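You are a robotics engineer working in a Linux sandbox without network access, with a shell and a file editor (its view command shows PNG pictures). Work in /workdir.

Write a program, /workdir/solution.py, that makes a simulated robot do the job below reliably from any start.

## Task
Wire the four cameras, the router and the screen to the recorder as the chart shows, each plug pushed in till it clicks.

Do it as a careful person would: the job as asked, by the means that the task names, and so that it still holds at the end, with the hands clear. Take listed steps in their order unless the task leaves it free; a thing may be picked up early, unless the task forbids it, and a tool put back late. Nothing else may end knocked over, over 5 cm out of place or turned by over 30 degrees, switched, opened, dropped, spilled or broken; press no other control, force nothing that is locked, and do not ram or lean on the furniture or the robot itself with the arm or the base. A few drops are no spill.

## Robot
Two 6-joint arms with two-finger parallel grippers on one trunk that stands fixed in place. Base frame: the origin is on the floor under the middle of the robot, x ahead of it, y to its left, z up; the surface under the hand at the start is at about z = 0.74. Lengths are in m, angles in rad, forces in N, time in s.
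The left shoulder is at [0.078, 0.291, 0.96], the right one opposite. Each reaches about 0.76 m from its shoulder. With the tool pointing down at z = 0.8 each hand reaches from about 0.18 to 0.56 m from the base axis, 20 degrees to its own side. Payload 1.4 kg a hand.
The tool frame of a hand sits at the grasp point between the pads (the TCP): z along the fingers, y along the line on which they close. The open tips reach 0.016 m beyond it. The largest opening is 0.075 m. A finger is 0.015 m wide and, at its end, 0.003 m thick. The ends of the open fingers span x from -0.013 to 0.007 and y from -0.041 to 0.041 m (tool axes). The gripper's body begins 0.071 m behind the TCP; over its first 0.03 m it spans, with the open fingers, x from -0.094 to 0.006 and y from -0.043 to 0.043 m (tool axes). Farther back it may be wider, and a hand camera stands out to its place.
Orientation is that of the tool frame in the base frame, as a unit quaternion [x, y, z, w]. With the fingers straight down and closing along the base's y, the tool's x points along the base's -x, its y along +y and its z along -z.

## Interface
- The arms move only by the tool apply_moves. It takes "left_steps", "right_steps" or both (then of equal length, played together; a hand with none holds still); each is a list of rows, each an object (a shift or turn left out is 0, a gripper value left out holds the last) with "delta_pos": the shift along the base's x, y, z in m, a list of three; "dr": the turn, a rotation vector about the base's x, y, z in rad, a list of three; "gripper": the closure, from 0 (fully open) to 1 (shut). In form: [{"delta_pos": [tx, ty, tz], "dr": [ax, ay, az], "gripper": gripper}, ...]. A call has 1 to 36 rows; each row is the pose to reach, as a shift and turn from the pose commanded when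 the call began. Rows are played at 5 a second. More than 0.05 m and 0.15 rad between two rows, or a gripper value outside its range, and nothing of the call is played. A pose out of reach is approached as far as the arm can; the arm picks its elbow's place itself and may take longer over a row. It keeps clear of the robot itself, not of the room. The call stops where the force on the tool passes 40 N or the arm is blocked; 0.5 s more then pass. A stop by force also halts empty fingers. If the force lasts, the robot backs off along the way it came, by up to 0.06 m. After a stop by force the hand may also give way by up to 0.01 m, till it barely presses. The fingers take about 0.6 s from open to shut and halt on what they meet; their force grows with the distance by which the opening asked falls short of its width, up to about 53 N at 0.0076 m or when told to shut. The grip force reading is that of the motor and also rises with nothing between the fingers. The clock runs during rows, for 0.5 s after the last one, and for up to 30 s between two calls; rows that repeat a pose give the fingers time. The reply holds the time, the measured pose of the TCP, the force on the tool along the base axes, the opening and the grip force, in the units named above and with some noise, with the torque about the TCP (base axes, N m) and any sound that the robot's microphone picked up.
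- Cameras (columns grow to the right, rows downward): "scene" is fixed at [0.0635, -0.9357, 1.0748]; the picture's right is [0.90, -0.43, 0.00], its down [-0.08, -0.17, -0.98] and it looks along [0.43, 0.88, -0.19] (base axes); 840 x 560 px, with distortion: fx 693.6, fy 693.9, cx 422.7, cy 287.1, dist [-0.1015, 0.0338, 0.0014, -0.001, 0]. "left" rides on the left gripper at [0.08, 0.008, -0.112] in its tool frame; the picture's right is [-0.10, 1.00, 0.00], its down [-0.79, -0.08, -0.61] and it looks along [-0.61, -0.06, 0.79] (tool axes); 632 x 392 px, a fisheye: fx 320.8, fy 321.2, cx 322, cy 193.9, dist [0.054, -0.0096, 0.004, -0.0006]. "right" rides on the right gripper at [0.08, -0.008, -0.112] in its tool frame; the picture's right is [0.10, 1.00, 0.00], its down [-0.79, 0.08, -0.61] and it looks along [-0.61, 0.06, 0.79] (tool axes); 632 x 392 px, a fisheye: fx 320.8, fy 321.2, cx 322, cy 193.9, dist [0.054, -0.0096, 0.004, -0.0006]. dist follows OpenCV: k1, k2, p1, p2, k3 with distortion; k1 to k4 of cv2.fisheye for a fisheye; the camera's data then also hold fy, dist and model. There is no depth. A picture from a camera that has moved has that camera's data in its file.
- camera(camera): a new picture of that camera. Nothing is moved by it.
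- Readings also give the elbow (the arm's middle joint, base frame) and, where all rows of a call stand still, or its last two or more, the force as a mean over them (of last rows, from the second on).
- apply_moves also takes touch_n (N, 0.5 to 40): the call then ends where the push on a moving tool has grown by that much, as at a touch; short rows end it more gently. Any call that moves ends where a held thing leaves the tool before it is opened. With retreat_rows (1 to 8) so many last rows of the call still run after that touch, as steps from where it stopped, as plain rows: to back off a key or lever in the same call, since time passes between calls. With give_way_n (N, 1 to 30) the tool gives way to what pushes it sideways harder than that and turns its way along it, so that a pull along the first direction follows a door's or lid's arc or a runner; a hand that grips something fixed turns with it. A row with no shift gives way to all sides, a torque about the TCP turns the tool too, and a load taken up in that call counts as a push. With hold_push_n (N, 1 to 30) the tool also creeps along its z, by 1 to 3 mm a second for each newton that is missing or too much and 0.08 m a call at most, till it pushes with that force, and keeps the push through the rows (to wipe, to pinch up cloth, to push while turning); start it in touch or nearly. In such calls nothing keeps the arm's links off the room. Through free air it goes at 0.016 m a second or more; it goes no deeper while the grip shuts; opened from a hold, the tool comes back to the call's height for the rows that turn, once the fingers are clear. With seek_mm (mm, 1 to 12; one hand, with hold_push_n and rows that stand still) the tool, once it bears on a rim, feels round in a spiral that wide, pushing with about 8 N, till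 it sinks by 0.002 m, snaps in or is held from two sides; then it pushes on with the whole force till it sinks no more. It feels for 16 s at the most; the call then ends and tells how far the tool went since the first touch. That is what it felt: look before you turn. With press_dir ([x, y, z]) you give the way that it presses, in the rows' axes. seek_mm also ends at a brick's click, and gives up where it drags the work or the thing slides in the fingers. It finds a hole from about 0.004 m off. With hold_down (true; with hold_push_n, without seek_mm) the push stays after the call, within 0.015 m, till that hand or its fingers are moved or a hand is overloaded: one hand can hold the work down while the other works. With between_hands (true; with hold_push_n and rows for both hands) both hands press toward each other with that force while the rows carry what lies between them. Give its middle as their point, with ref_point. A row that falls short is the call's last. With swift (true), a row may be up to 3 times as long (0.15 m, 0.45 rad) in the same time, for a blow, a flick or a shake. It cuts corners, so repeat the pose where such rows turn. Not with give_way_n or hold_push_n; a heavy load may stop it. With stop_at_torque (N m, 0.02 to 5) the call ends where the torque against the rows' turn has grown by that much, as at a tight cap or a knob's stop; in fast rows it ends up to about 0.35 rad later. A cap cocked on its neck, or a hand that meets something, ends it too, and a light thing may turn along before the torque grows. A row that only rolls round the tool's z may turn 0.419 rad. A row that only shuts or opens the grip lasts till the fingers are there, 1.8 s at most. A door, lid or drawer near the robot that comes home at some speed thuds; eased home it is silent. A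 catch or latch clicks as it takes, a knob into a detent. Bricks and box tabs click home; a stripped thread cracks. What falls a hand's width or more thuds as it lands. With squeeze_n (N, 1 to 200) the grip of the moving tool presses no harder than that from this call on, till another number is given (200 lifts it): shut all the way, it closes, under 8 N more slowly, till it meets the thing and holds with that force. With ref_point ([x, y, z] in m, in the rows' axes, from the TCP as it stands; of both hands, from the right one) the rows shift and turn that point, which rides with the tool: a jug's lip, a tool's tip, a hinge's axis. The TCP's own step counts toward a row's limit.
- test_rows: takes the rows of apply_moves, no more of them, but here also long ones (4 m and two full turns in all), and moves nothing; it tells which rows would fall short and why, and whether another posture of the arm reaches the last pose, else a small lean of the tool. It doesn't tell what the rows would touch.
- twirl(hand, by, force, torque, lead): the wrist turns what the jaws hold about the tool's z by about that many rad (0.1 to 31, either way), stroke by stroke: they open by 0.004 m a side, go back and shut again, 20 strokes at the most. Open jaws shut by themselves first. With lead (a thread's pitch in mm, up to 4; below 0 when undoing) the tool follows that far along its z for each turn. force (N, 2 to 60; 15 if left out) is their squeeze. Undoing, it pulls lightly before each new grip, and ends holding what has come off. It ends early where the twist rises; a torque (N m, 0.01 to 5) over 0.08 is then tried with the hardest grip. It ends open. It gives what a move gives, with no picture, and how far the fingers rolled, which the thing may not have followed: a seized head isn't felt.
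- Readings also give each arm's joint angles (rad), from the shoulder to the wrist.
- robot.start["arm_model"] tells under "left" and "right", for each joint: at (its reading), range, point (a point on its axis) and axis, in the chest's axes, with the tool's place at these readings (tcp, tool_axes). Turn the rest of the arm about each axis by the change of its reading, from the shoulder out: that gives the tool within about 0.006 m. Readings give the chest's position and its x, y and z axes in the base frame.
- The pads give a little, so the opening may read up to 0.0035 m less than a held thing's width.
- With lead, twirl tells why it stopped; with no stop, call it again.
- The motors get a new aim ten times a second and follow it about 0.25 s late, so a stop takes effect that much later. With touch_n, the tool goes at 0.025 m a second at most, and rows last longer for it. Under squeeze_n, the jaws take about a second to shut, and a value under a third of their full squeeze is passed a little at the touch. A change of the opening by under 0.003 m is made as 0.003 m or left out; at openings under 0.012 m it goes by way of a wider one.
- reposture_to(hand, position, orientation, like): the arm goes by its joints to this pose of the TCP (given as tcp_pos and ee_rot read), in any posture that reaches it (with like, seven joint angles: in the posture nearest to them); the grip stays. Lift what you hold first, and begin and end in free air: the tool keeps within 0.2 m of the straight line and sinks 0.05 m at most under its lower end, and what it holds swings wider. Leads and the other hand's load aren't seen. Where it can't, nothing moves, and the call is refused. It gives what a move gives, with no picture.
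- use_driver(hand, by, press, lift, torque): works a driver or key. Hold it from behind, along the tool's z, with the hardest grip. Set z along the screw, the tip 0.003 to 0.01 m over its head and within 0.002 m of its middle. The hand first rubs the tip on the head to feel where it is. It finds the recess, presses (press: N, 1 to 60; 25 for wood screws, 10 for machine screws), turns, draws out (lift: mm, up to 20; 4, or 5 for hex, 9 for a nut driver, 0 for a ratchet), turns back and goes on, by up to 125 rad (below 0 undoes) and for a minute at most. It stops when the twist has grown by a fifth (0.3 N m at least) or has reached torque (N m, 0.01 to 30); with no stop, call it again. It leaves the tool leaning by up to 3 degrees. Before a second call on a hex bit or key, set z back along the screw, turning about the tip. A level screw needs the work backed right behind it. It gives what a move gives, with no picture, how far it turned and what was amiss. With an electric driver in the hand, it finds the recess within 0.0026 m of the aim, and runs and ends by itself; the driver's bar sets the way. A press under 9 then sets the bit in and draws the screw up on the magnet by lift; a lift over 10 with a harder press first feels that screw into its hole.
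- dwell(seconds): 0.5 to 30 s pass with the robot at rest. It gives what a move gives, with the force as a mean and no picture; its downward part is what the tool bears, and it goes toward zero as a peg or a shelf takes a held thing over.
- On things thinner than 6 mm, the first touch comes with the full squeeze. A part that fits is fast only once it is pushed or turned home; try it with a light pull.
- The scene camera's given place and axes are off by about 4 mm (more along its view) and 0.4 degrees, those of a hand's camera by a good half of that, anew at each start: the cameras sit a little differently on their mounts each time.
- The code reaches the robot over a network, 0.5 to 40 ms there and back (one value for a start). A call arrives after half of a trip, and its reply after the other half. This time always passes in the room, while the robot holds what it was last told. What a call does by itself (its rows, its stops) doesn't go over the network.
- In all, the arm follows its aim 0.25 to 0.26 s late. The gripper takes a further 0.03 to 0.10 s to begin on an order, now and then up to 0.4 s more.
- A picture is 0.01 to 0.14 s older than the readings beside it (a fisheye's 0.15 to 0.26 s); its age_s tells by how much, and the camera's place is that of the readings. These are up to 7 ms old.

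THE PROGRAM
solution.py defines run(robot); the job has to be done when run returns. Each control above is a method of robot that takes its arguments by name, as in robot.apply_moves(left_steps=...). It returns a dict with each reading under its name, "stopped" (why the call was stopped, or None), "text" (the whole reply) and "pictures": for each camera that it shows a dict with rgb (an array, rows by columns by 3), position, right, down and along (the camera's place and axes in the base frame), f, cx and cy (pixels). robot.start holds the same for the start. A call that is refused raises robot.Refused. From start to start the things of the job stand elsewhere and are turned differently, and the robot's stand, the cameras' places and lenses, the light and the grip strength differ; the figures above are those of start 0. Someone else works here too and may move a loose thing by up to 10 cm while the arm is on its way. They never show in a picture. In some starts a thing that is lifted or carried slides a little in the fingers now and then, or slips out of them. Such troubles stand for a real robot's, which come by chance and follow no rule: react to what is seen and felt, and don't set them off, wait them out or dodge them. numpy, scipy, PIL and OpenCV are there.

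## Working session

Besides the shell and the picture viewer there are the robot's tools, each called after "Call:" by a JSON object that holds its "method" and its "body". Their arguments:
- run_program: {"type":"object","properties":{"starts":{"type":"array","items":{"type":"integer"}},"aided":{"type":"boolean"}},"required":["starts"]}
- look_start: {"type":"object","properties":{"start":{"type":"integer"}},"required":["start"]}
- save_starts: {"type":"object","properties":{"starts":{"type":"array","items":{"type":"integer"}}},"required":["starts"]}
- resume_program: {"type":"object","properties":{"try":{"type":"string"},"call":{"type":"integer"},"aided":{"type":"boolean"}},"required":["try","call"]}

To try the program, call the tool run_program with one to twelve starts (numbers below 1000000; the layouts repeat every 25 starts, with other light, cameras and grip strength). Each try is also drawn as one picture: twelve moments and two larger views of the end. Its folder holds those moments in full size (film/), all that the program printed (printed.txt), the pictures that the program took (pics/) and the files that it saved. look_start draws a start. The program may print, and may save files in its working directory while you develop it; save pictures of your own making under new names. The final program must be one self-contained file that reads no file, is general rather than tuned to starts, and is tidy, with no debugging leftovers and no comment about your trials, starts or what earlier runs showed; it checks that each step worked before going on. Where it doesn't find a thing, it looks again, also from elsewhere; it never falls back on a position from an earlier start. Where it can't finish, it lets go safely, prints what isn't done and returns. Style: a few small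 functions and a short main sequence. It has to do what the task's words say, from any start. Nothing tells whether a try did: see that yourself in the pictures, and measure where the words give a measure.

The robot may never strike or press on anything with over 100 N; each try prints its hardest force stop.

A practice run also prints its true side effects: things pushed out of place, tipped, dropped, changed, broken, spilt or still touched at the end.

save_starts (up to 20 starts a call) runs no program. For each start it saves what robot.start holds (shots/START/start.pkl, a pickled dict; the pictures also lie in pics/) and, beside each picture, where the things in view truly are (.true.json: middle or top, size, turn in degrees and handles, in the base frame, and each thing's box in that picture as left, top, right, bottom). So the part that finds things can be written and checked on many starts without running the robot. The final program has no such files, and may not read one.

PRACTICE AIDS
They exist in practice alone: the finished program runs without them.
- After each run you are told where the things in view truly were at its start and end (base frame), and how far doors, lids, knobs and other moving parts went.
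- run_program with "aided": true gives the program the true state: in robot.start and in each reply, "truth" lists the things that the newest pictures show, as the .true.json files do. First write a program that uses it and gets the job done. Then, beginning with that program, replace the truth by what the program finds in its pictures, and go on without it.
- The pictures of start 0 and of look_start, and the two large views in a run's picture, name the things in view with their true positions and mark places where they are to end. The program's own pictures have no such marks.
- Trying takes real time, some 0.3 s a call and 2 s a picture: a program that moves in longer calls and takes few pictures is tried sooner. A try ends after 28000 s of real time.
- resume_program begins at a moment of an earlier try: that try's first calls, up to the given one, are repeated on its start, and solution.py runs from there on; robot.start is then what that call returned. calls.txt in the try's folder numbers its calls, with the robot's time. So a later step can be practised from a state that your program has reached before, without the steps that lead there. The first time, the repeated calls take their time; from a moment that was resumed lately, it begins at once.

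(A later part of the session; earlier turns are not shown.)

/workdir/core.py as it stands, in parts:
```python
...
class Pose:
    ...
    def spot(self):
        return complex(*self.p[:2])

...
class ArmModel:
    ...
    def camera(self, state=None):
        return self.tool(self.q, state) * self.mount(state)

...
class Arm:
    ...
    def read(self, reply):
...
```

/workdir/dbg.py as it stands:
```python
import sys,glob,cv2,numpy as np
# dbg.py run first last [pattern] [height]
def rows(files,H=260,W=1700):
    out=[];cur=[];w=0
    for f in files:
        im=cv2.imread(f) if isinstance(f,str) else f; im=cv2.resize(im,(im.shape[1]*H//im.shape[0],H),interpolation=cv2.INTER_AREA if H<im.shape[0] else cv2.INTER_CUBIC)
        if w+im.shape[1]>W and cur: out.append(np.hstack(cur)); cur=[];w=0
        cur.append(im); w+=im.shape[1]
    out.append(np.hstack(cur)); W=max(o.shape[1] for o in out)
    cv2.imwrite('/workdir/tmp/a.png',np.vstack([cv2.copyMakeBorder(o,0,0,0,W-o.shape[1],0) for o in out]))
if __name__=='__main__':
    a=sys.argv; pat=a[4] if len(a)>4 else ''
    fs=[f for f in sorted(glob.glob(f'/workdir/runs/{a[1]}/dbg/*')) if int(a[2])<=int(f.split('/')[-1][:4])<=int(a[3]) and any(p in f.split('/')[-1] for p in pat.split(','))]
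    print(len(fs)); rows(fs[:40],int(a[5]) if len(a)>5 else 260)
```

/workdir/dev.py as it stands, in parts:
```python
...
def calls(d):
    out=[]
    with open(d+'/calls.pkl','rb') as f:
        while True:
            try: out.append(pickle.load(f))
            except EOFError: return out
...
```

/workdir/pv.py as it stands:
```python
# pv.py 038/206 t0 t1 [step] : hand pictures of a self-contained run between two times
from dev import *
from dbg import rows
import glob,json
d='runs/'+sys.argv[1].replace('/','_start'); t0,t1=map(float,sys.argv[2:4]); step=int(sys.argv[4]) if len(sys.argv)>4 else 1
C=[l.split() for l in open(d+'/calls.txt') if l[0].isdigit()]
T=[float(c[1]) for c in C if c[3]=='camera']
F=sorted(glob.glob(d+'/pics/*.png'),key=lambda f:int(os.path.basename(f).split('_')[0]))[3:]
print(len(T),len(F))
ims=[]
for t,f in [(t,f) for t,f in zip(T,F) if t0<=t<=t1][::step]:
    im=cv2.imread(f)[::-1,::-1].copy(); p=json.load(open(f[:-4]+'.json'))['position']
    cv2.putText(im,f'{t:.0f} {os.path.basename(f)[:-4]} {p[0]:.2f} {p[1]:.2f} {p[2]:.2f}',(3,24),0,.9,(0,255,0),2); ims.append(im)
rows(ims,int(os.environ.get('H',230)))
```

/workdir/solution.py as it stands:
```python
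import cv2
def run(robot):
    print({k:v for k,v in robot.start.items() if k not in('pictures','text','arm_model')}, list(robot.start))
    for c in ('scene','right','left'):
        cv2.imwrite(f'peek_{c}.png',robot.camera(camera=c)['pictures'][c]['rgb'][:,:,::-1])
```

Call:
{"method": "resume_program", "body": {"try": "038_start206", "call": 391}}

```text
start 206: the program ran to its end; ended at 553 s after 3 calls; force stops 0; side effects: dc yellow lead is still touched; dc yellow lead b does not stay where it was left; picture: runs/039_start206/film.png
truly, at the start (base frame, m): blue lead middle [0.287, 0.057, 0.743]; blue plug middle [0.293, -0.094, 0.746], turned -170.0 degrees; blue plug middle [0.333, -0.087, 0.746], turned -170.0 degrees; yellow lead middle [0.404, -0.393, 0.743]; yellow plug middle [0.384, -0.244, 0.746], turned 0.0 degrees; yellow plug middle [0.424, -0.244, 0.746], turned 0.0 degrees; green lead middle [0.288, -0.384, 0.743]; green plug middle [0.272, -0.234, 0.746], turned -2.0 degrees; green plug middle [0.312, -0.235, 0.746], turned -2.0 degrees; red lead middle [0.377, -0.017, 0.743]; red plug middle [0.338, -0.162, 0.746], turned 172.0 degrees; red plug middle [0.378, -0.168, 0.746], turned 172.0 degrees; white lead middle [0.492, 0.022, 0.743]; white plug middle [0.445, -0.117, 0.746], turned 160.0 degrees; white plug middle [0.483, -0.131, 0.746], turned 160.0 degrees; black lead middle [0.504, -0.398, 0.743]
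truly, at the end (base frame, m): blue lead middle [0.398, -0.009, 0.762]; blue plug middle [0.536, -0.121, 0.785], turned -91.0 degrees; blue plug middle [0.536, 0.099, 0.785], turned -89.0 degrees; yellow lead middle [0.39, -0.589, 0.932]; yellow plug middle [0.368, -0.579, 0.784], turned -18.0 degrees; yellow plug middle [0.419, -0.543, 0.789], turned -18.0 degrees; green lead middle [0.426, -0.394, 0.762]; green plug middle [0.536, -0.213, 0.785], turned -90.0 degrees; green plug middle [0.536, -0.575, 0.785], turned -91.0 degrees; red lead middle [0.377, -0.018, 0.743]; red plug middle [0.338, -0.164, 0.746], turned 170.0 degrees; red plug middle [0.378, -0.168, 0.746], turned 172.0 degrees; white lead middle [0.392, -0.042, 0.76]; white plug middle [0.536, -0.075, 0.785], turned -91.0 degrees; white plug middle [0.536, 0.011, 0.785], turned -89.0 degrees; black lead middle [0.443, -0.409, 0.761]
{'stopped': None, 't': 552.6, 'left_tcp_pos': [0.2981, 0.4164, 0.9721], 'left_ee_rot': [-0.145, 0.985, 0.004, 0.096], 'left_ft_force': [3.7, 1.0, 1.8], 'left_wrist_torque': [0.04, -0.06, 0.06], 'left_width': 0.0498, 'left_grasp_force': 0.0, 'left_joint angles': [-0.459, -0.035, 0.0, 1.874, 1.115, 1.52, -0.162], 'left_elbow': [0.0701, 0.3048, 1.224], 'right_tcp_pos': [0.378, -0.6014, 1.0569], 'right_ee_rot': [0.214, 0.92, -0.182, 0.274], 'right_ft_force': [-0.2, -0.6, -2.5], 'right_wrist_torque': [-0.02, -0.04, 0.03], 'right_width': 0.0031, 'right_grasp_force': 58.0, 'right_joint angles': [-0.707, 0.215, 0.0, 1.384, 0.876, 1.637, -0.272], 'right_elbow': [0.118, -0.35, 1.2181], "right joints allow a turn about the tool's z of": [2.443, -1.745], 'chest position': [0.0, 0.0002, 0.9599], 'chest axes': [[1.0, 0.0, 0.0], [0.0, 1.0, 0.0], [0.0, 0.0, 1.0]]} ['stopped', 'text', 't',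 'left_tcp_pos', 'left_ee_rot', 'left_ft_force', 'left_wrist_torque', 'left_width', 'left_grasp_force', 'left_joint angles', 'left_elbow', 'right_tcp_pos', 'right_ee_rot', 'right_ft_force', 'right_wrist_torque', 'right_width', 'right_grasp_force', 'right_joint angles', 'right_elbow', "right joints allow a turn about the tool's z of", 'chest position', 'chest axes', 'pictures', 'arm_model']
```

```bash
cd /workdir; cat > peek.py <<'E'
import cv2
def run(robot):
    print({k:v for k,v in robot.start.items() if k.startswith('right_') or k in ('heard','t')})
    for c in ('scene','right'):
        cv2.imwrite(f'peek_{c}.png',robot.camera(camera=c)['pictures'][c]['rgb'][:,:,::-1])
E
cp peek.py solution.py; ls runs | tail -3
```

```text
038_start217
038_start219
039_start206
```

Call:
{"method": "resume_program", "body": {"try": "038_start206", "call": 401}}

```text
start 206: the program ran to its end; ended at 571 s after 2 calls; force stops 0; side effects: dc yellow lead is still touched; picture: runs/040_start206/film.png
truly, at the start (base frame, m): blue lead middle [0.287, 0.057, 0.743]; blue plug middle [0.293, -0.094, 0.746], turned -170.0 degrees; blue plug middle [0.333, -0.087, 0.746], turned -170.0 degrees; yellow lead middle [0.404, -0.393, 0.743]; yellow plug middle [0.384, -0.244, 0.746], turned 0.0 degrees; yellow plug middle [0.424, -0.244, 0.746], turned 0.0 degrees; green lead middle [0.288, -0.384, 0.743]; green plug middle [0.272, -0.234, 0.746], turned -2.0 degrees; green plug middle [0.312, -0.235, 0.746], turned -2.0 degrees; red lead middle [0.377, -0.017, 0.743]; red plug middle [0.338, -0.162, 0.746], turned 172.0 degrees; red plug middle [0.378, -0.168, 0.746], turned 172.0 degrees; white lead middle [0.492, 0.022, 0.743]; white plug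 middle [0.445, -0.117, 0.746], turned 160.0 degrees; white plug middle [0.483, -0.131, 0.746], turned 160.0 degrees; black lead middle [0.504, -0.398, 0.743]
truly, at the end (base frame, m): blue lead middle [0.398, -0.009, 0.762]; blue plug middle [0.536, -0.121, 0.785], turned -91.0 degrees; blue plug middle [0.536, 0.099, 0.785], turned -89.0 degrees; yellow lead middle [0.267, -0.164, 0.731]; yellow plug middle [0.303, -0.356, 0.746], turned 178.0 degrees; green lead middle [0.426, -0.394, 0.762]; green plug middle [0.536, -0.213, 0.785], turned -90.0 degrees; green plug middle [0.536, -0.575, 0.785], turned -91.0 degrees; red lead middle [0.377, -0.018, 0.743]; red plug middle [0.338, -0.164, 0.746], turned 170.0 degrees; red plug middle [0.378, -0.168, 0.746], turned 172.0 degrees; white lead middle [0.392, -0.042, 0.76]; white plug middle [0.536, -0.075, 0.785], turned -91.0 degrees; white plug middle [0.536, 0.011, 0.785], turned -89.0 degrees; black lead middle [0.443, -0.409, 0.761]; black plug middle [0.534, -0.305, 0.785], turned 90.0 degrees
{'t': 570.9, 'right_tcp_pos': [0.3098, -0.0958, 0.8069], 'right_ee_rot': [0.92, -0.378, 0.054, -0.09], 'right_ft_force': [2.0, 1.3, -2.8], 'right_wrist_torque': [-0.03, 0.01, -0.02], 'right_width': 0.0339, 'right_grasp_force': 0.1, 'right_joint angles': [0.845, 0.267, 0.0, 2.306, 0.365, 1.613, -1.524], 'right_elbow': [0.119, -0.233, 1.2151]}
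```

```bash
cd /workdir && python3 -c "
import cv2
from dbg import rows
a=cv2.imread('runs/040_start206/peek_scene.png'); b=cv2.imread('runs/040_start206/peek_right.png')[::-1,::-1]
import glob
c=cv2.imread(sorted(glob.glob('runs/040_start206/film/*'))[-1])
rows([a,b.copy(),c],450)"
```

```text
(no output)
```

View /workdir/tmp/a.png

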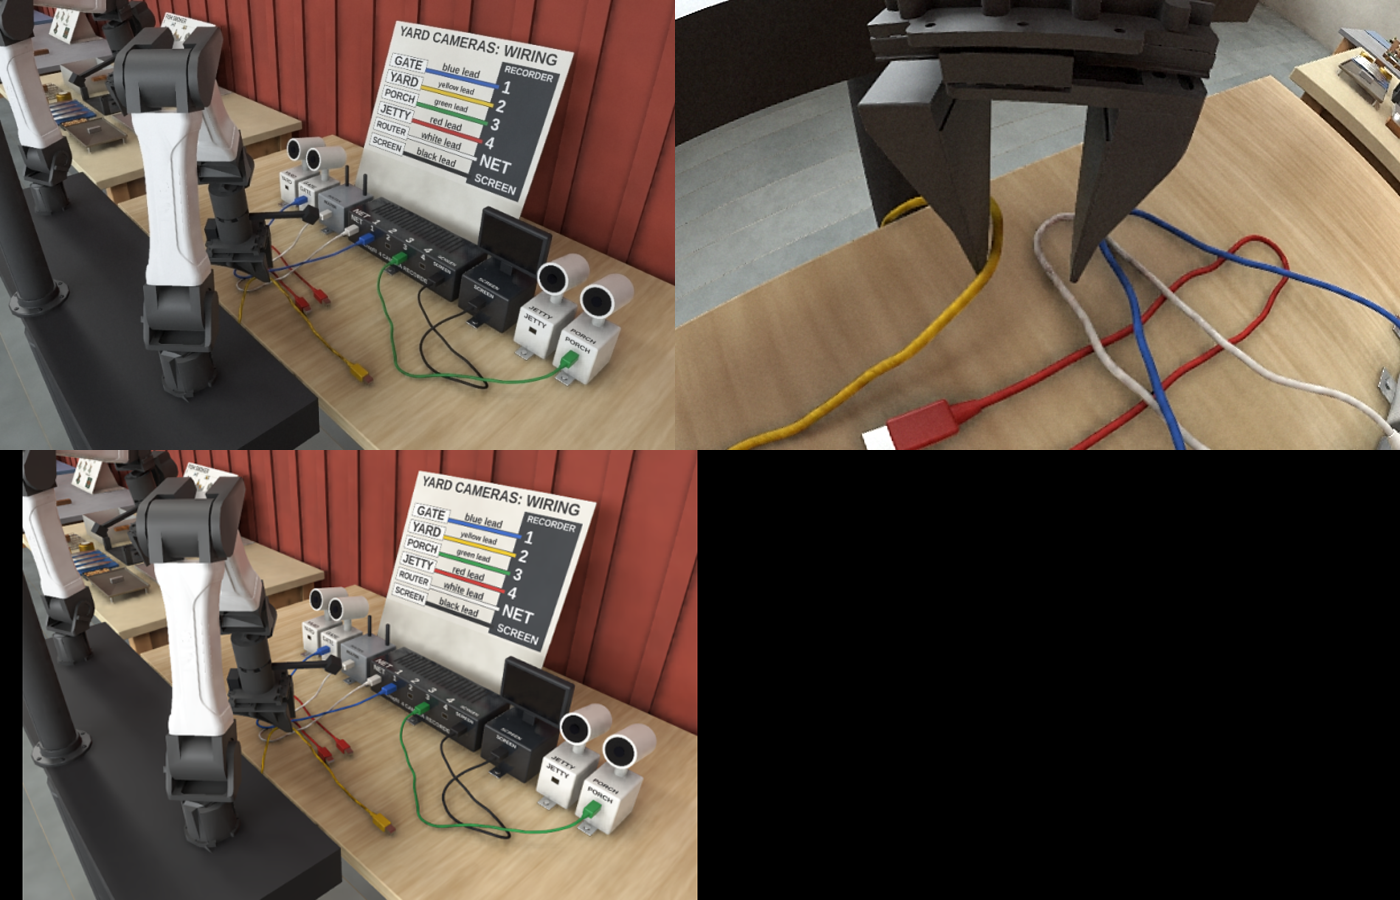

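```bash
cd /workdir && cp core.py solution.py && cat > t55.py <<'E'
import glob,re,sys,numpy as np
for f in sorted(f for a in sys.argv[1:] for f in glob.glob(f'runs/{a}*/out.txt')):
    L=open(f).read().split('\n'); out=[]
    bx=[l for l in L if '] devices' in l]
    bx=float(re.search(r'True \[(.*)\]',bx[0]).group(1).split()[6]) if bx else 0
    for i,l in enumerate(L):
        if '=====' in l: col=re.search(r"\('(\w+)'",l).group(1)
        if 'open spot' in l: spot=complex(re.search(r'\((.*)\)',l).group(1)); room=l.split()[-1]
        if 'HAULED' in l:
            P=[]
            for m in L[i+1:]:
                if '] spot' not in m:
                    if 'travel failed' in m or 'off' in m: continue
                    break
                for a,h,q in re.findall(r"'\[([^\]]*)\] (\S+) q([\d.]+)'",m):
                    p=list(map(float,a.split())); P.append((float(q),complex(p[0],p[1]),h))
            K=[]
            for q,p,h in sorted(P,key=lambda t:-t[0]):
                if all(abs(p-k[0])>14 for k in K): K.append((p,h))
            out.append(f"{col[0]}{l.split()[-1][0]} {spot.real:.0f},{spot.imag:.0f} r{room}: "+' '.join(f'{p.real-spot.real:+.0f}/{p.imag-spot.imag:.0f}' for p,h in K[:2]))
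    print(f[5:8],f[14:17],'%.0f'%bx,' | '.join(out))
E
python3 t55.py 035 036 037
```

```text
Traceback (most recent call last):
  File "/workdir/t55.py", line 20, in <module>
    out.append(f"{col[0]}{l.split()[-1][0]} {spot.real:.0f},{spot.imag:.0f} r{room}: "+' '.join(f'{p.real-spot.real:+.0f}/{p.imag-spot.imag:.0f}' for p,h in K[:2]))
                  ^^^
NameError: name 'col' is not defined
```

```bash
cd /workdir && sed -i "s/out=\[\]$/out=[]; col='red'/" t55.py && python3 t55.py 036 037
```

```text
036 152 437 gl -140,-0 r38: -32/276 -17/236 | gr -150,-70 r56: 
036 158 497 
036 160 480 gl -170,60 r48: +39/277 +13/201 | gr -180,-0 r74: 
036 161 503 gl -200,60 r61: +36/196 +25/253 | gr -210,60 r65: 
036 163 557 gl -190,-0 r81: +16/256 | gr -190,-70 r70: 
036 165 564 gl -150,120 r40: +13/268 +39/246 | gr -210,-60 r60: 
036 166 544 gl -190,150 r36: -30/254 +32/266 | gr -180,-40 r69: 
036 168 542 gl -190,-0 r74: +64/256 +25/262 | gr -190,-0 r83: 
036 170 500 gl -210,50 r66: +7/276 +19/241 | gr -190,-0 r83: 
036 172 538 gl -190,10 r71: +16/224 -34/169 | gr -170,-100 r59: 
036 173 548 gl -230,-0 r48: +10/201 -9/273 | gr -230,40 r66: 
036 174 448 gl -160,-0 r52: -18/252 -35/238 | gr -160,-60 r62: 
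037 177 436 yr -140,-0 r33: -53/-227 -18/-250 | yl -140,20 r46:  | rl -140,-60 r45: +3/162 -45/269 | rr -140,-60 r47: 
037 183 495 yr -200,20 r2: +28/-271 -9/-248 | yl -200,20 r100:  | rl -170,30 r58: +32/248 | rr -200,-0 r93: 
037 185 480 yr -180,-30 r66: +20/-260 -6/-251 | yl -180,-60 r75:  | rl -180,-0 r74: +16/274 +9/207 | rr -180,-0 r74: 
037 186 503 yr -220,-40 r62: +39/-210 -4/-263 | yl -220,-40 r59:  | rl -200,-0 r76: +45/273 +21/252 | rr -200,-0 r83: 
037 188 555 yr -240,-20 r71: +45/-251 +77/-195 | yl -240,-10 r70:  | rl -200,-0 r91: +5/241 +42/275 | rr -200,-0 r93: 
037 190 563 yr -190,30 r76: -16/-259 +5/-252 | yl -210,10 r105:  | rl -210,10 r88: +37/269 +51/240 | rr -200,-0 r77: 
037 191 546 yr -200,50 r70: +3/-252 +27/-250 | yl -230,40 r74:  | rl -230,40 r71: -24/214 +33/274 | rr -200,-0 r89: 
037 193 541 yr -200,-10 r72: +20/-260 +48/-253 | yl -190,-0 r71:  | rl -200,-0 r93: +26/256 -8/232
037 195 502 yr -220,70 r43: -1/-252 | yl -230,60 r53:  | rl -210,50 r64: -13/250 +45/271 | rr -180,30 r70: 
037 197 538 yr -140,20 r49: -11/-259 +10/-257 | yl -180,20 r71:  | rl -180,20 r70: +41/254 | rr -200,-0 r93: 
037 198 548 yr -190,-0 r71: +14/-251 +33/-256 | yl -200,-0 r77:  | rl -200,-0 r93: +19/237 +72/250 | rr -200,-0 r93: 
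037 199 448 yr -150,-0 r72: -13/-252 -50/-238 | yl -150,-0 r80:  | rl -160,-30 r73: +6/278 -7/239 | rr -150,-40 r75: 
```

```bash
cd /workdir; python3 seat.py 038; cp tmp/a.png tmp/b.png; H=200 python3 pv.py 038/217 700 1150 4
```

```text
200 GAT -0.4 1 0.5 YAR 0.2 2 -0.1 POR -1.2 3 0.0 JET -0.2 4 -0.1 ROU 0.0(0.00) NET 0.2 MON 0.0(0.00) SCR 2.2(0.04)
201 GAT 0.7 1 0.2 YAR 0.1 2 -0.2 POR -0.8 3 -0.1 JET -0.3 4 -0.1 ROU 0.0(0.00) NET 0.1 MON 0.0(0.00) SCR 2.2(0.05)
203 GAT -0.4 1 0.4 YAR -0.0 2 -0.0 POR -0.4 3 -0.1 JET -0.3 4 -0.2 ROU 0.0(0.00) NET 0.4 MON 0.0(0.00) SCR 2.7(0.04)
204 GAT -0.3 1 0.1 YAR 0.5 2 0.0 POR -1.5 3 0.0 JET -0.6 4 0.1 ROU 0.4(0.04) NET 0.1 MON 0.0(0.00) SCR 2.1(0.05)
205 GAT -0.5 1 0.3 YAR 0.1 2 -0.2 POR -1.3 3 -0.0 JET -0.4 4 -0.1 ROU 0.0(0.00) NET 0.1 MON 0.0(0.00) SCR 3.0(0.04)
206 GATE ? 1 0.2 YARD ? 2 0.0(0.00) POR -0.3 3 -0.5 JET -0.4 4 -0.4 ROUTER ? NET 0.5 MON -0.9(0.08) SCR 2.2(0.05)
207 GAT -0.5 1 0.1 YAR 0.0 2 0.0 POR -0.3 3 -0.3 JET -0.1 4 -0.3 ROU -0.1(0.09) NET 0.1 MON 0.0(0.00) SCR 1.9(0.04)
209 GAT -0.6 1 -0.0 YAR -0.1 2 -0.0 POR -0.5 3 -0.3 JET -0.1 4 -0.1 ROU 0.0(0.00) NET 0.1 MON 0.0(0.00) SCR 1.7(0.04)
212 GAT -0.0 1 0.5 YAR 0.0 2 0.2 POR -1.4 3 0.0 JET -0.7 4 -0.2 ROU 0.0(0.00) NET 0.1 MON -0.4 SCR -0.0
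214 GAT -0.4 1 -0.2 YAR 0.0 2 0.0 POR -0.4 3 -0.1 JET 0.3 4 -0.1 ROU 0.0(0.00) NET 0.1 MON 0.0(0.00) SCR 3.1(0.04)
217 GAT 0.7 1 0.9 YAR 0.6 2 0.5 POR -1.5 3 0.1 JET -0.6 4 0.2 ROU 0.0(0.00) NET 1.0 MON -0.8 SCR -0.8(0.34)
219 GAT -0.2 1 0.2 YAR 0.1 2 -0.0 POR -3.0 3 0.0 JET -1.1 4 0.1 ROU 0.0(0.00) NET 0.1 MON -1.7(0.21) SCR 2.4(0.09)
336 336
```

View /workdir/tmp/b.png

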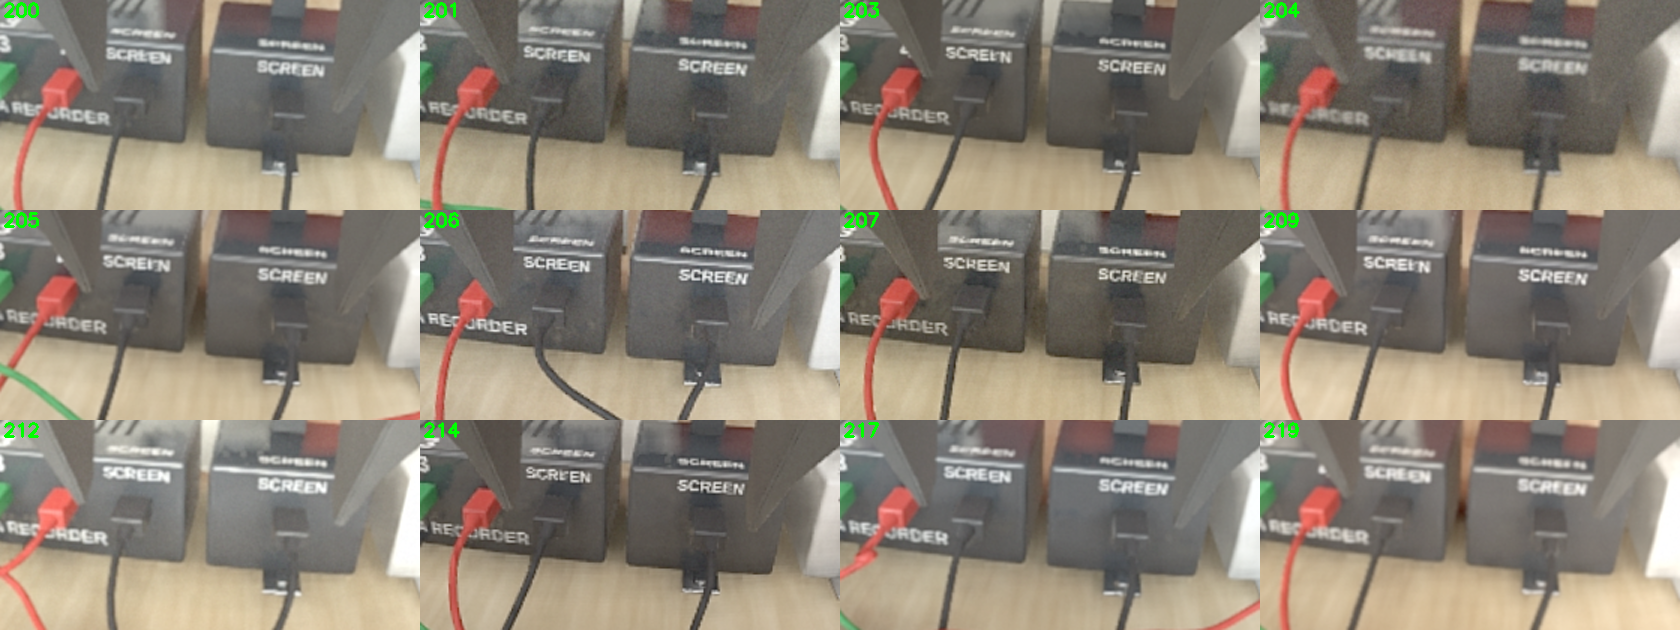

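View /workdir/tmp/a.png

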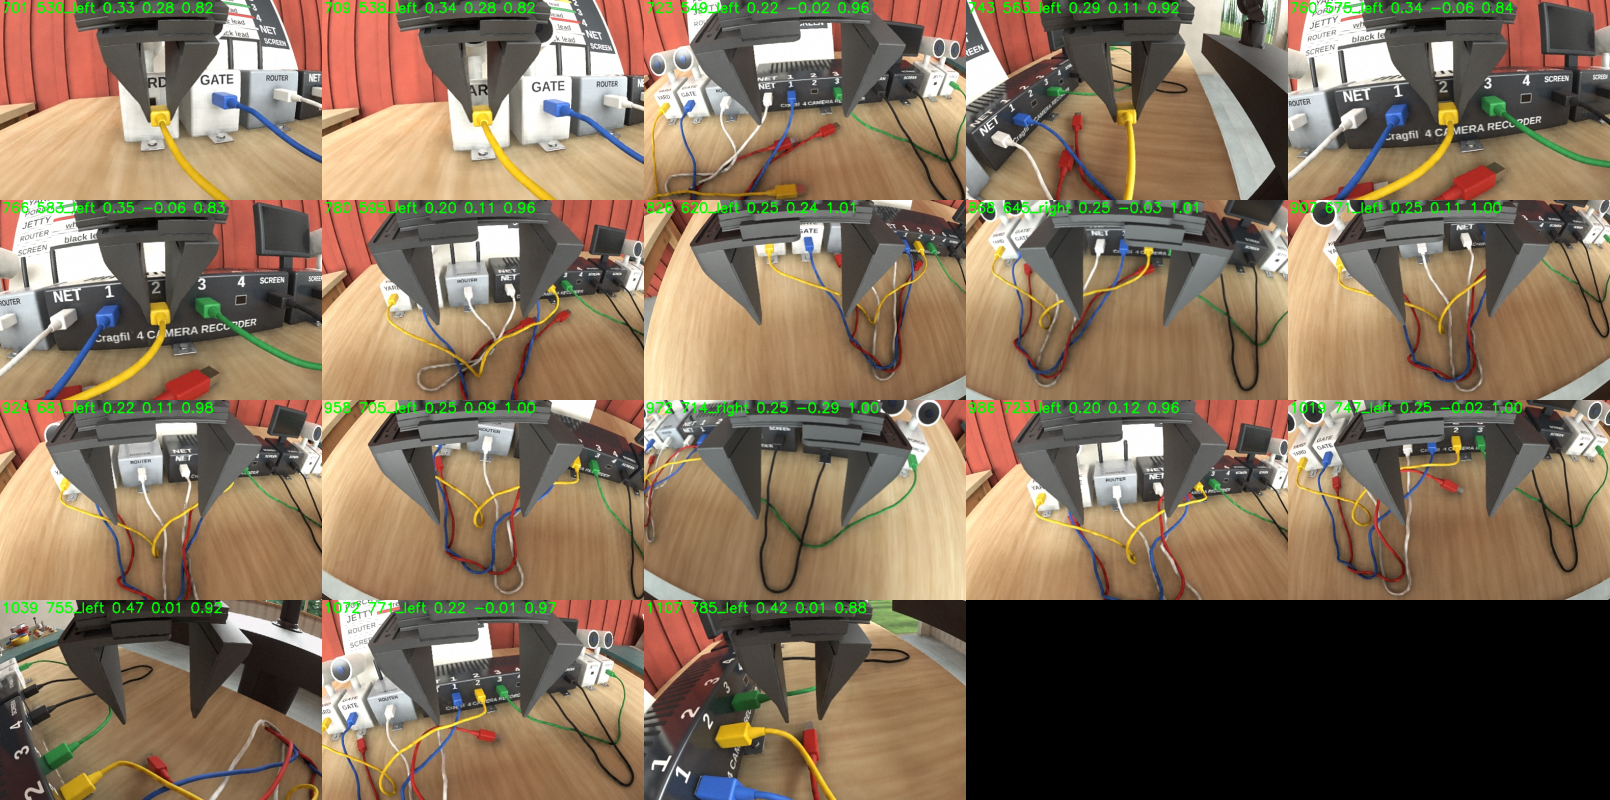

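```bash
cd /workdir && H=200 python3 pv.py 038/217 0 540 5; cp tmp/a.png tmp/b.png; H=200 python3 pv.py 038/212 1000 1900 7
```

```text
336 336
620 620
```

View /workdir/tmp/b.png

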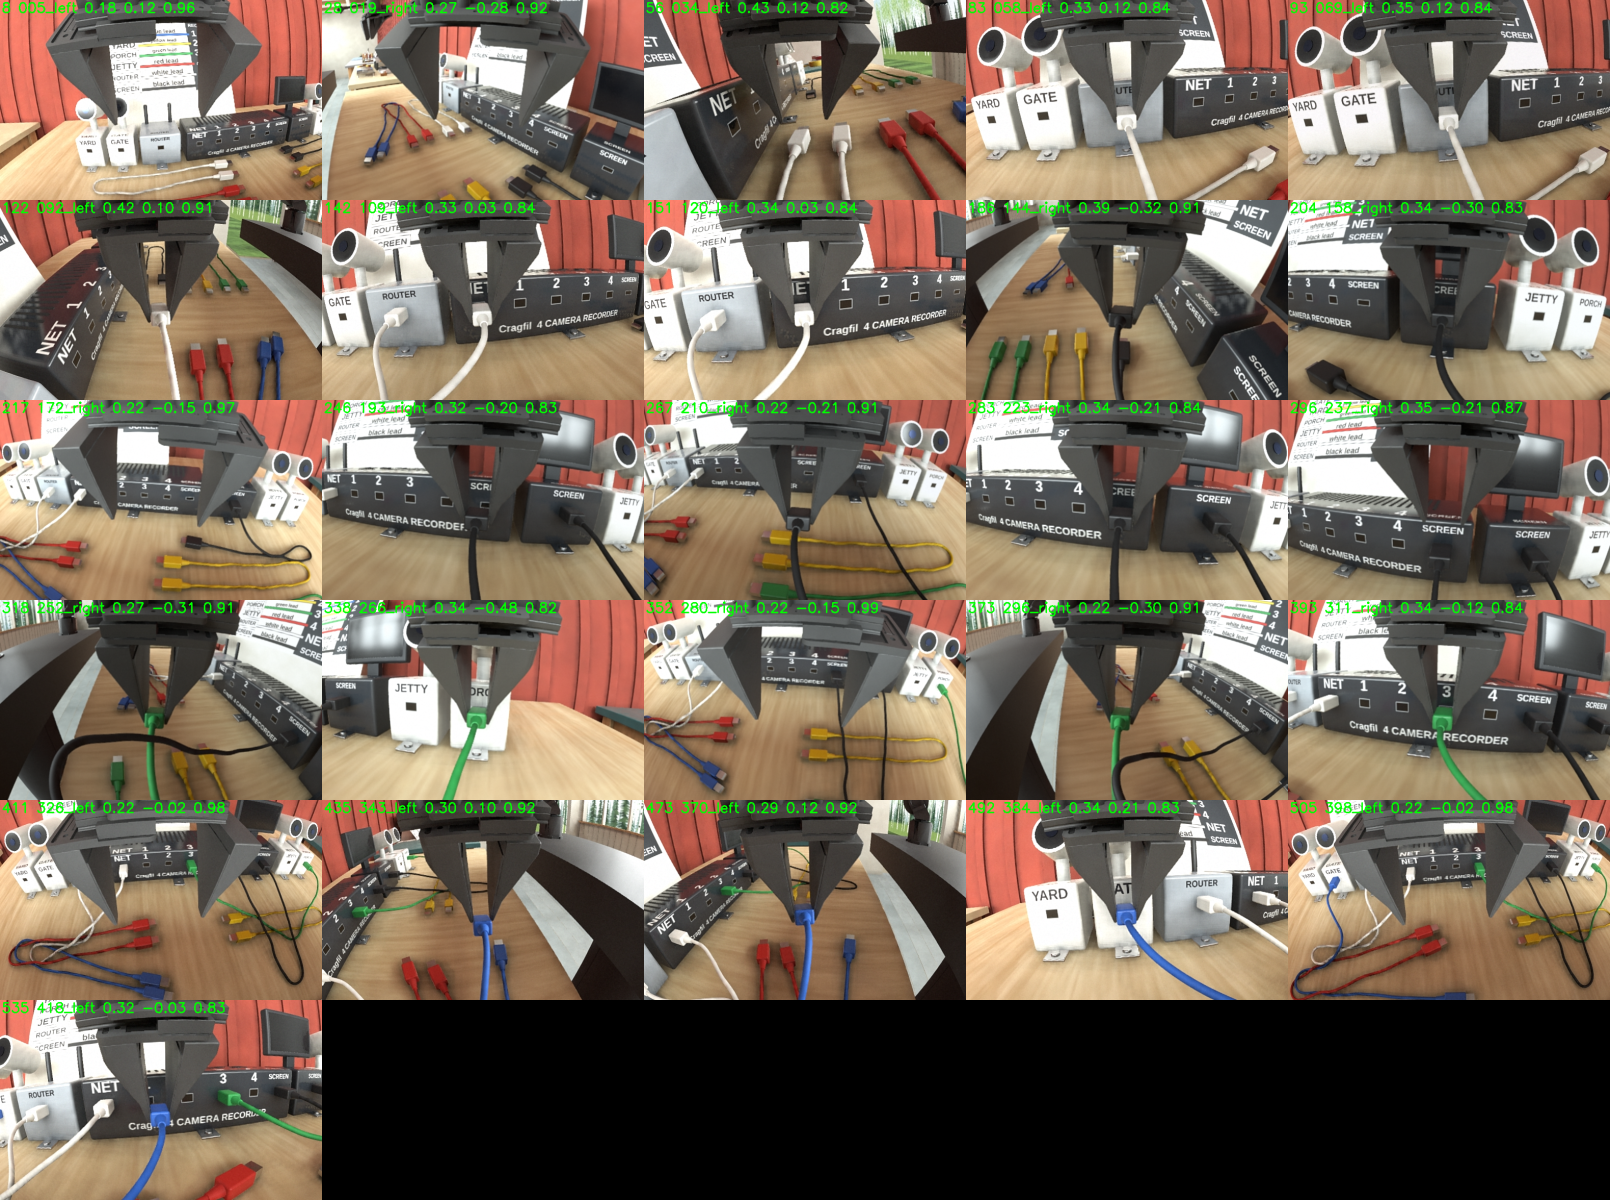

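View /workdir/tmp/a.png

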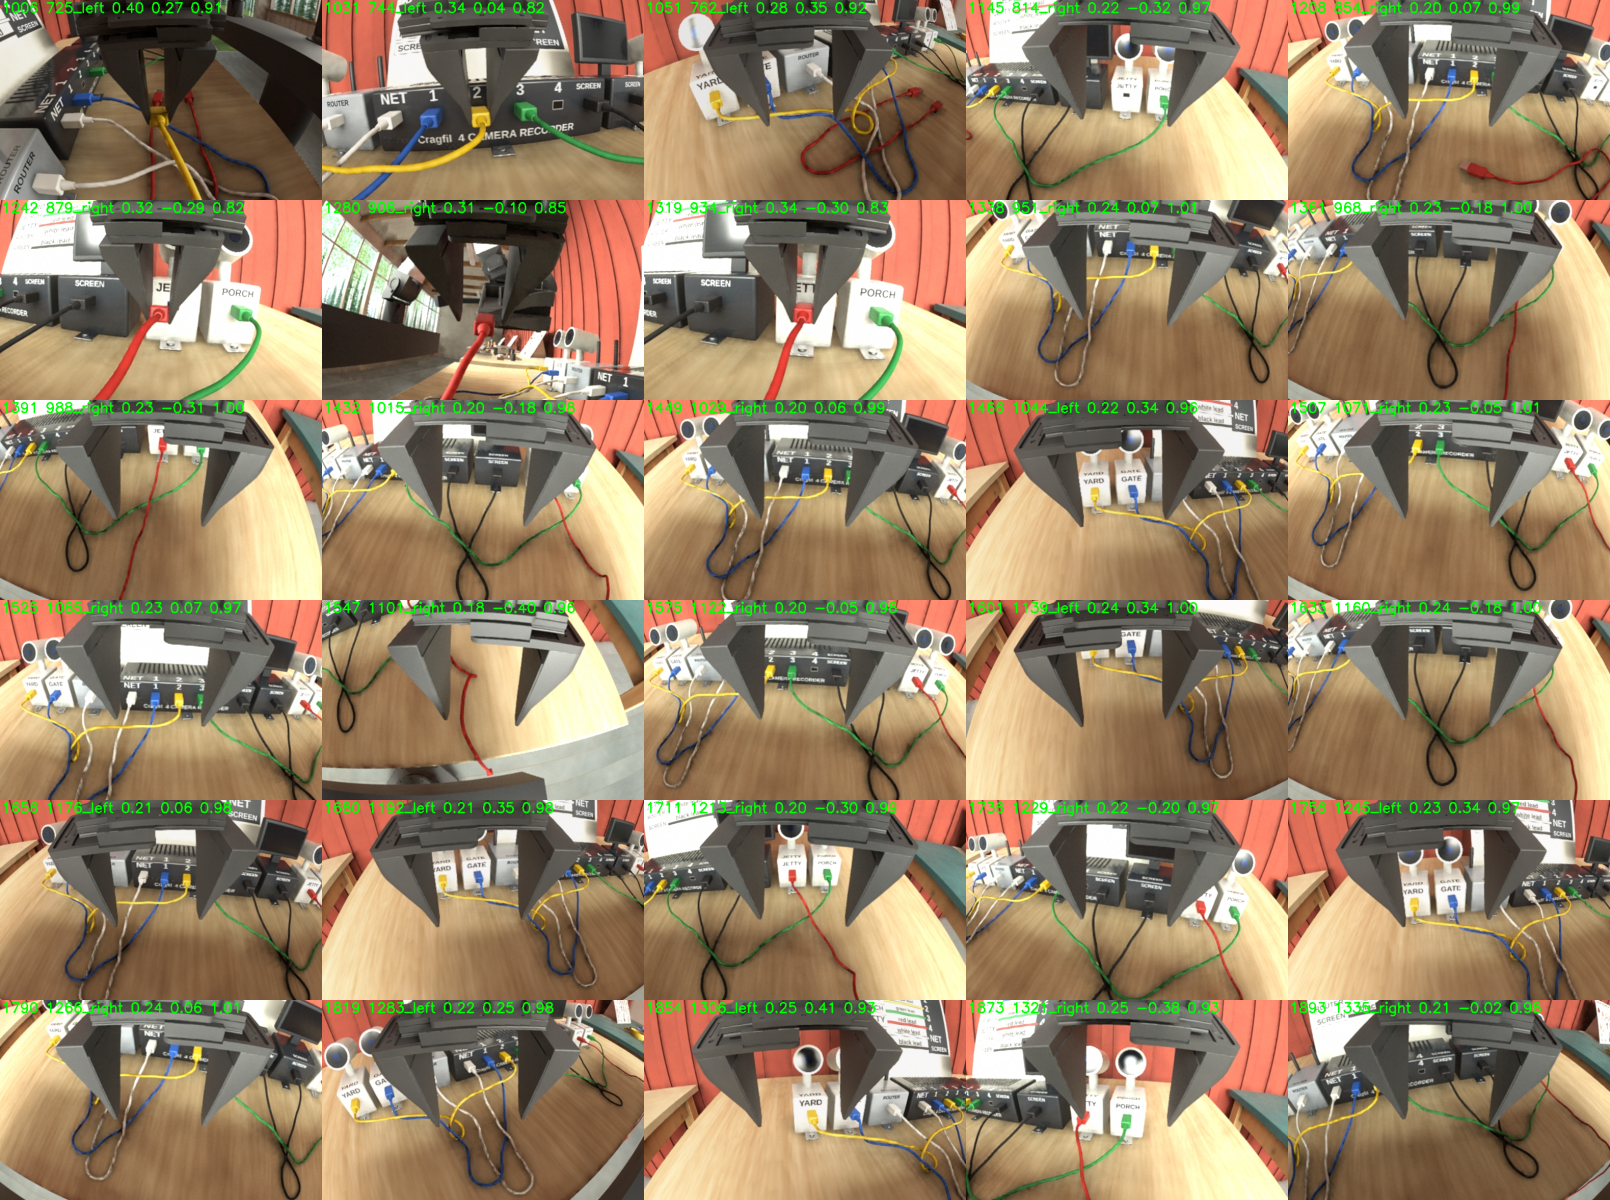

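```bash
cd /workdir && cat > pw.py <<'E'
# pw.py 038/212:t0-t1 ... : the hand pictures that are followed by >=4 moves (close looks before a grip)
from dev import *
from dbg import rows
import glob,json
ims=[]
for a in sys.argv[1:]:
    r,s=a.split(':'); d='runs/'+r.replace('/','_start'); t0,t1=map(float,s.split('-'))
    C=[l.split() for l in open(d+'/calls.txt') if l[0].isdigit()]
    I=[i for i,c in enumerate(C) if c[3]=='camera']
    F=sorted(glob.glob(d+'/pics/*.png'),key=lambda f:int(os.path.basename(f).split('_')[0]))[3:]
    for i,j,f in zip(I,I[1:],F):
        t=float(C[i][1])
        if t0<=t<=t1 and j-i>5:
            im=cv2.imread(f)[::-1,::-1].copy(); p=json.load(open(f[:-4]+'.json'))['position']
            cv2.putText(im,f'{r[-3:]} {t:.0f}s #{i+1} +{j-i} {p[0]:.2f} {p[1]:.2f} {p[2]:.2f}',(3,24),0,.9,(0,255,0),2); ims.append(im)
rows(ims,int(os.environ.get('H',230)))
E
python3 pw.py 038/212:1340-2700
```

```text
(no output)
```

View /workdir/tmp/a.png

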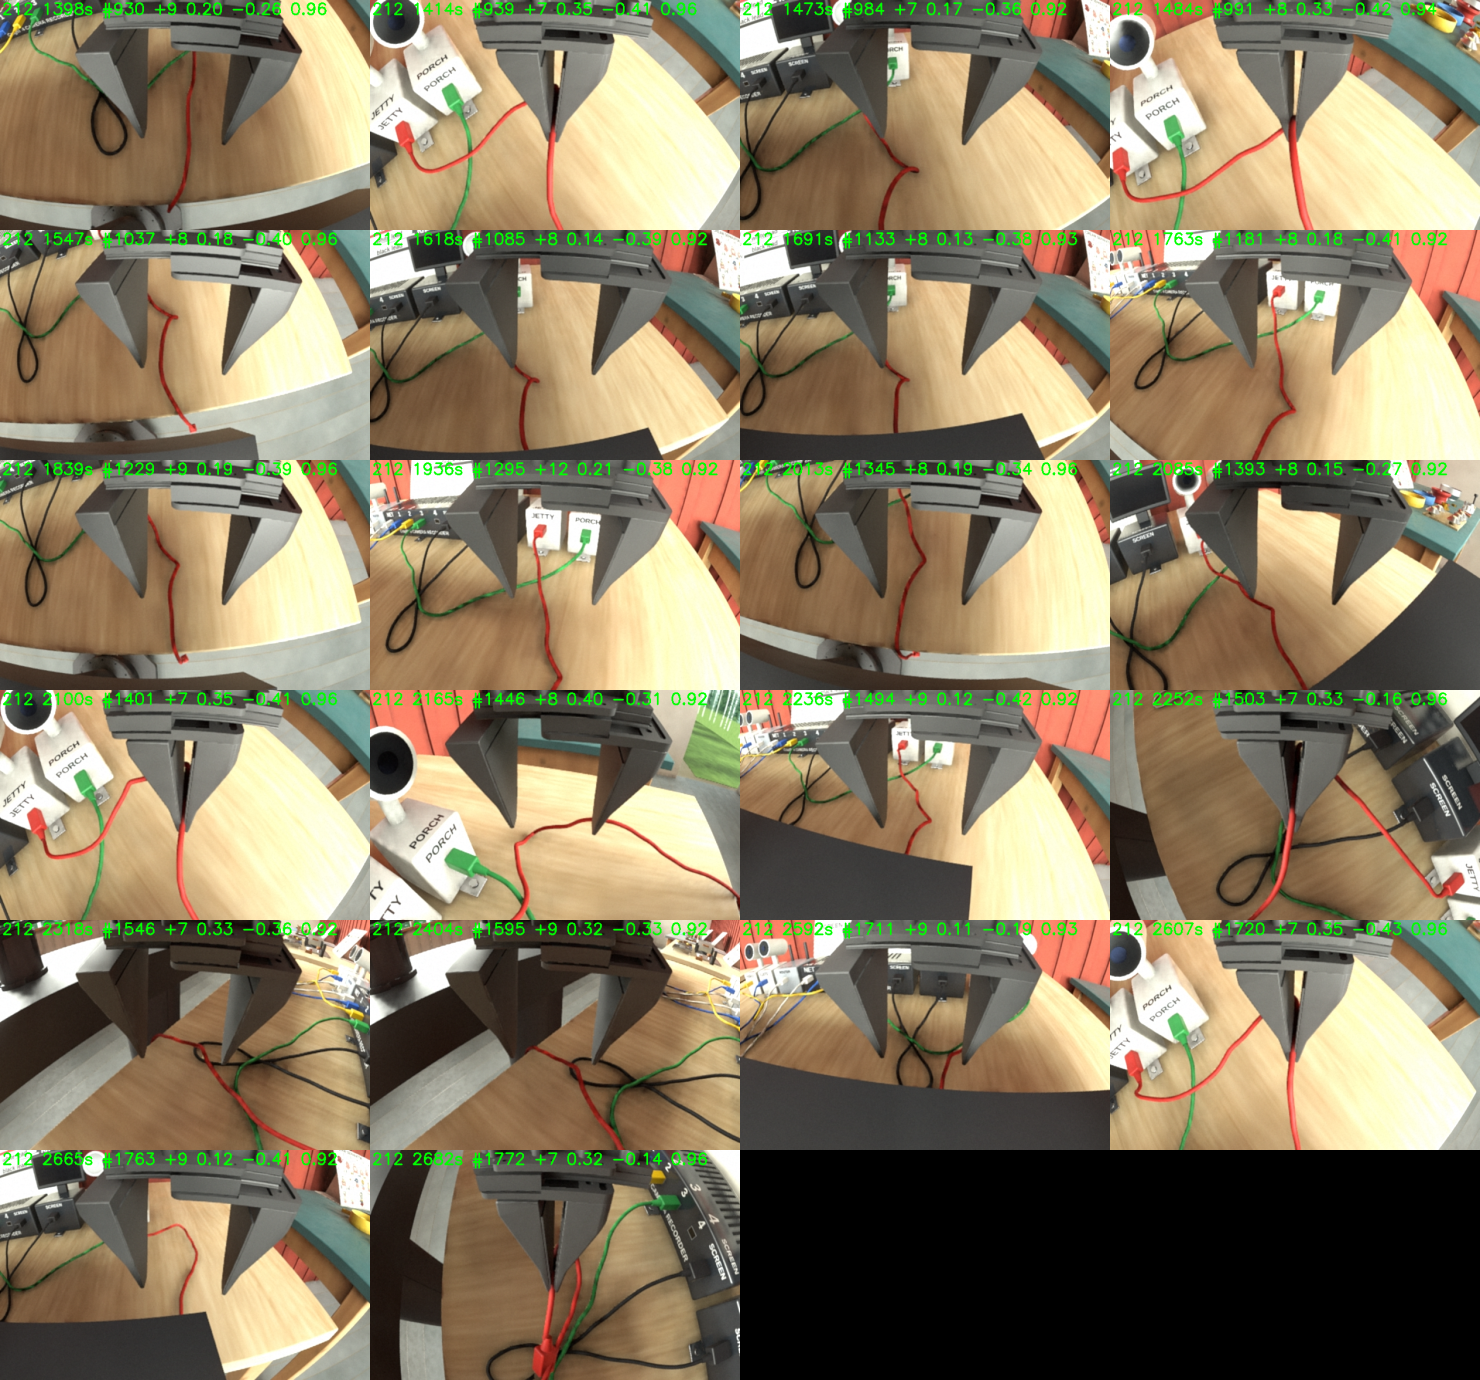

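```bash
cd /workdir && python3 pw.py 038/201:1080-1600 038/205:340-950
```

```text
(no output)
```

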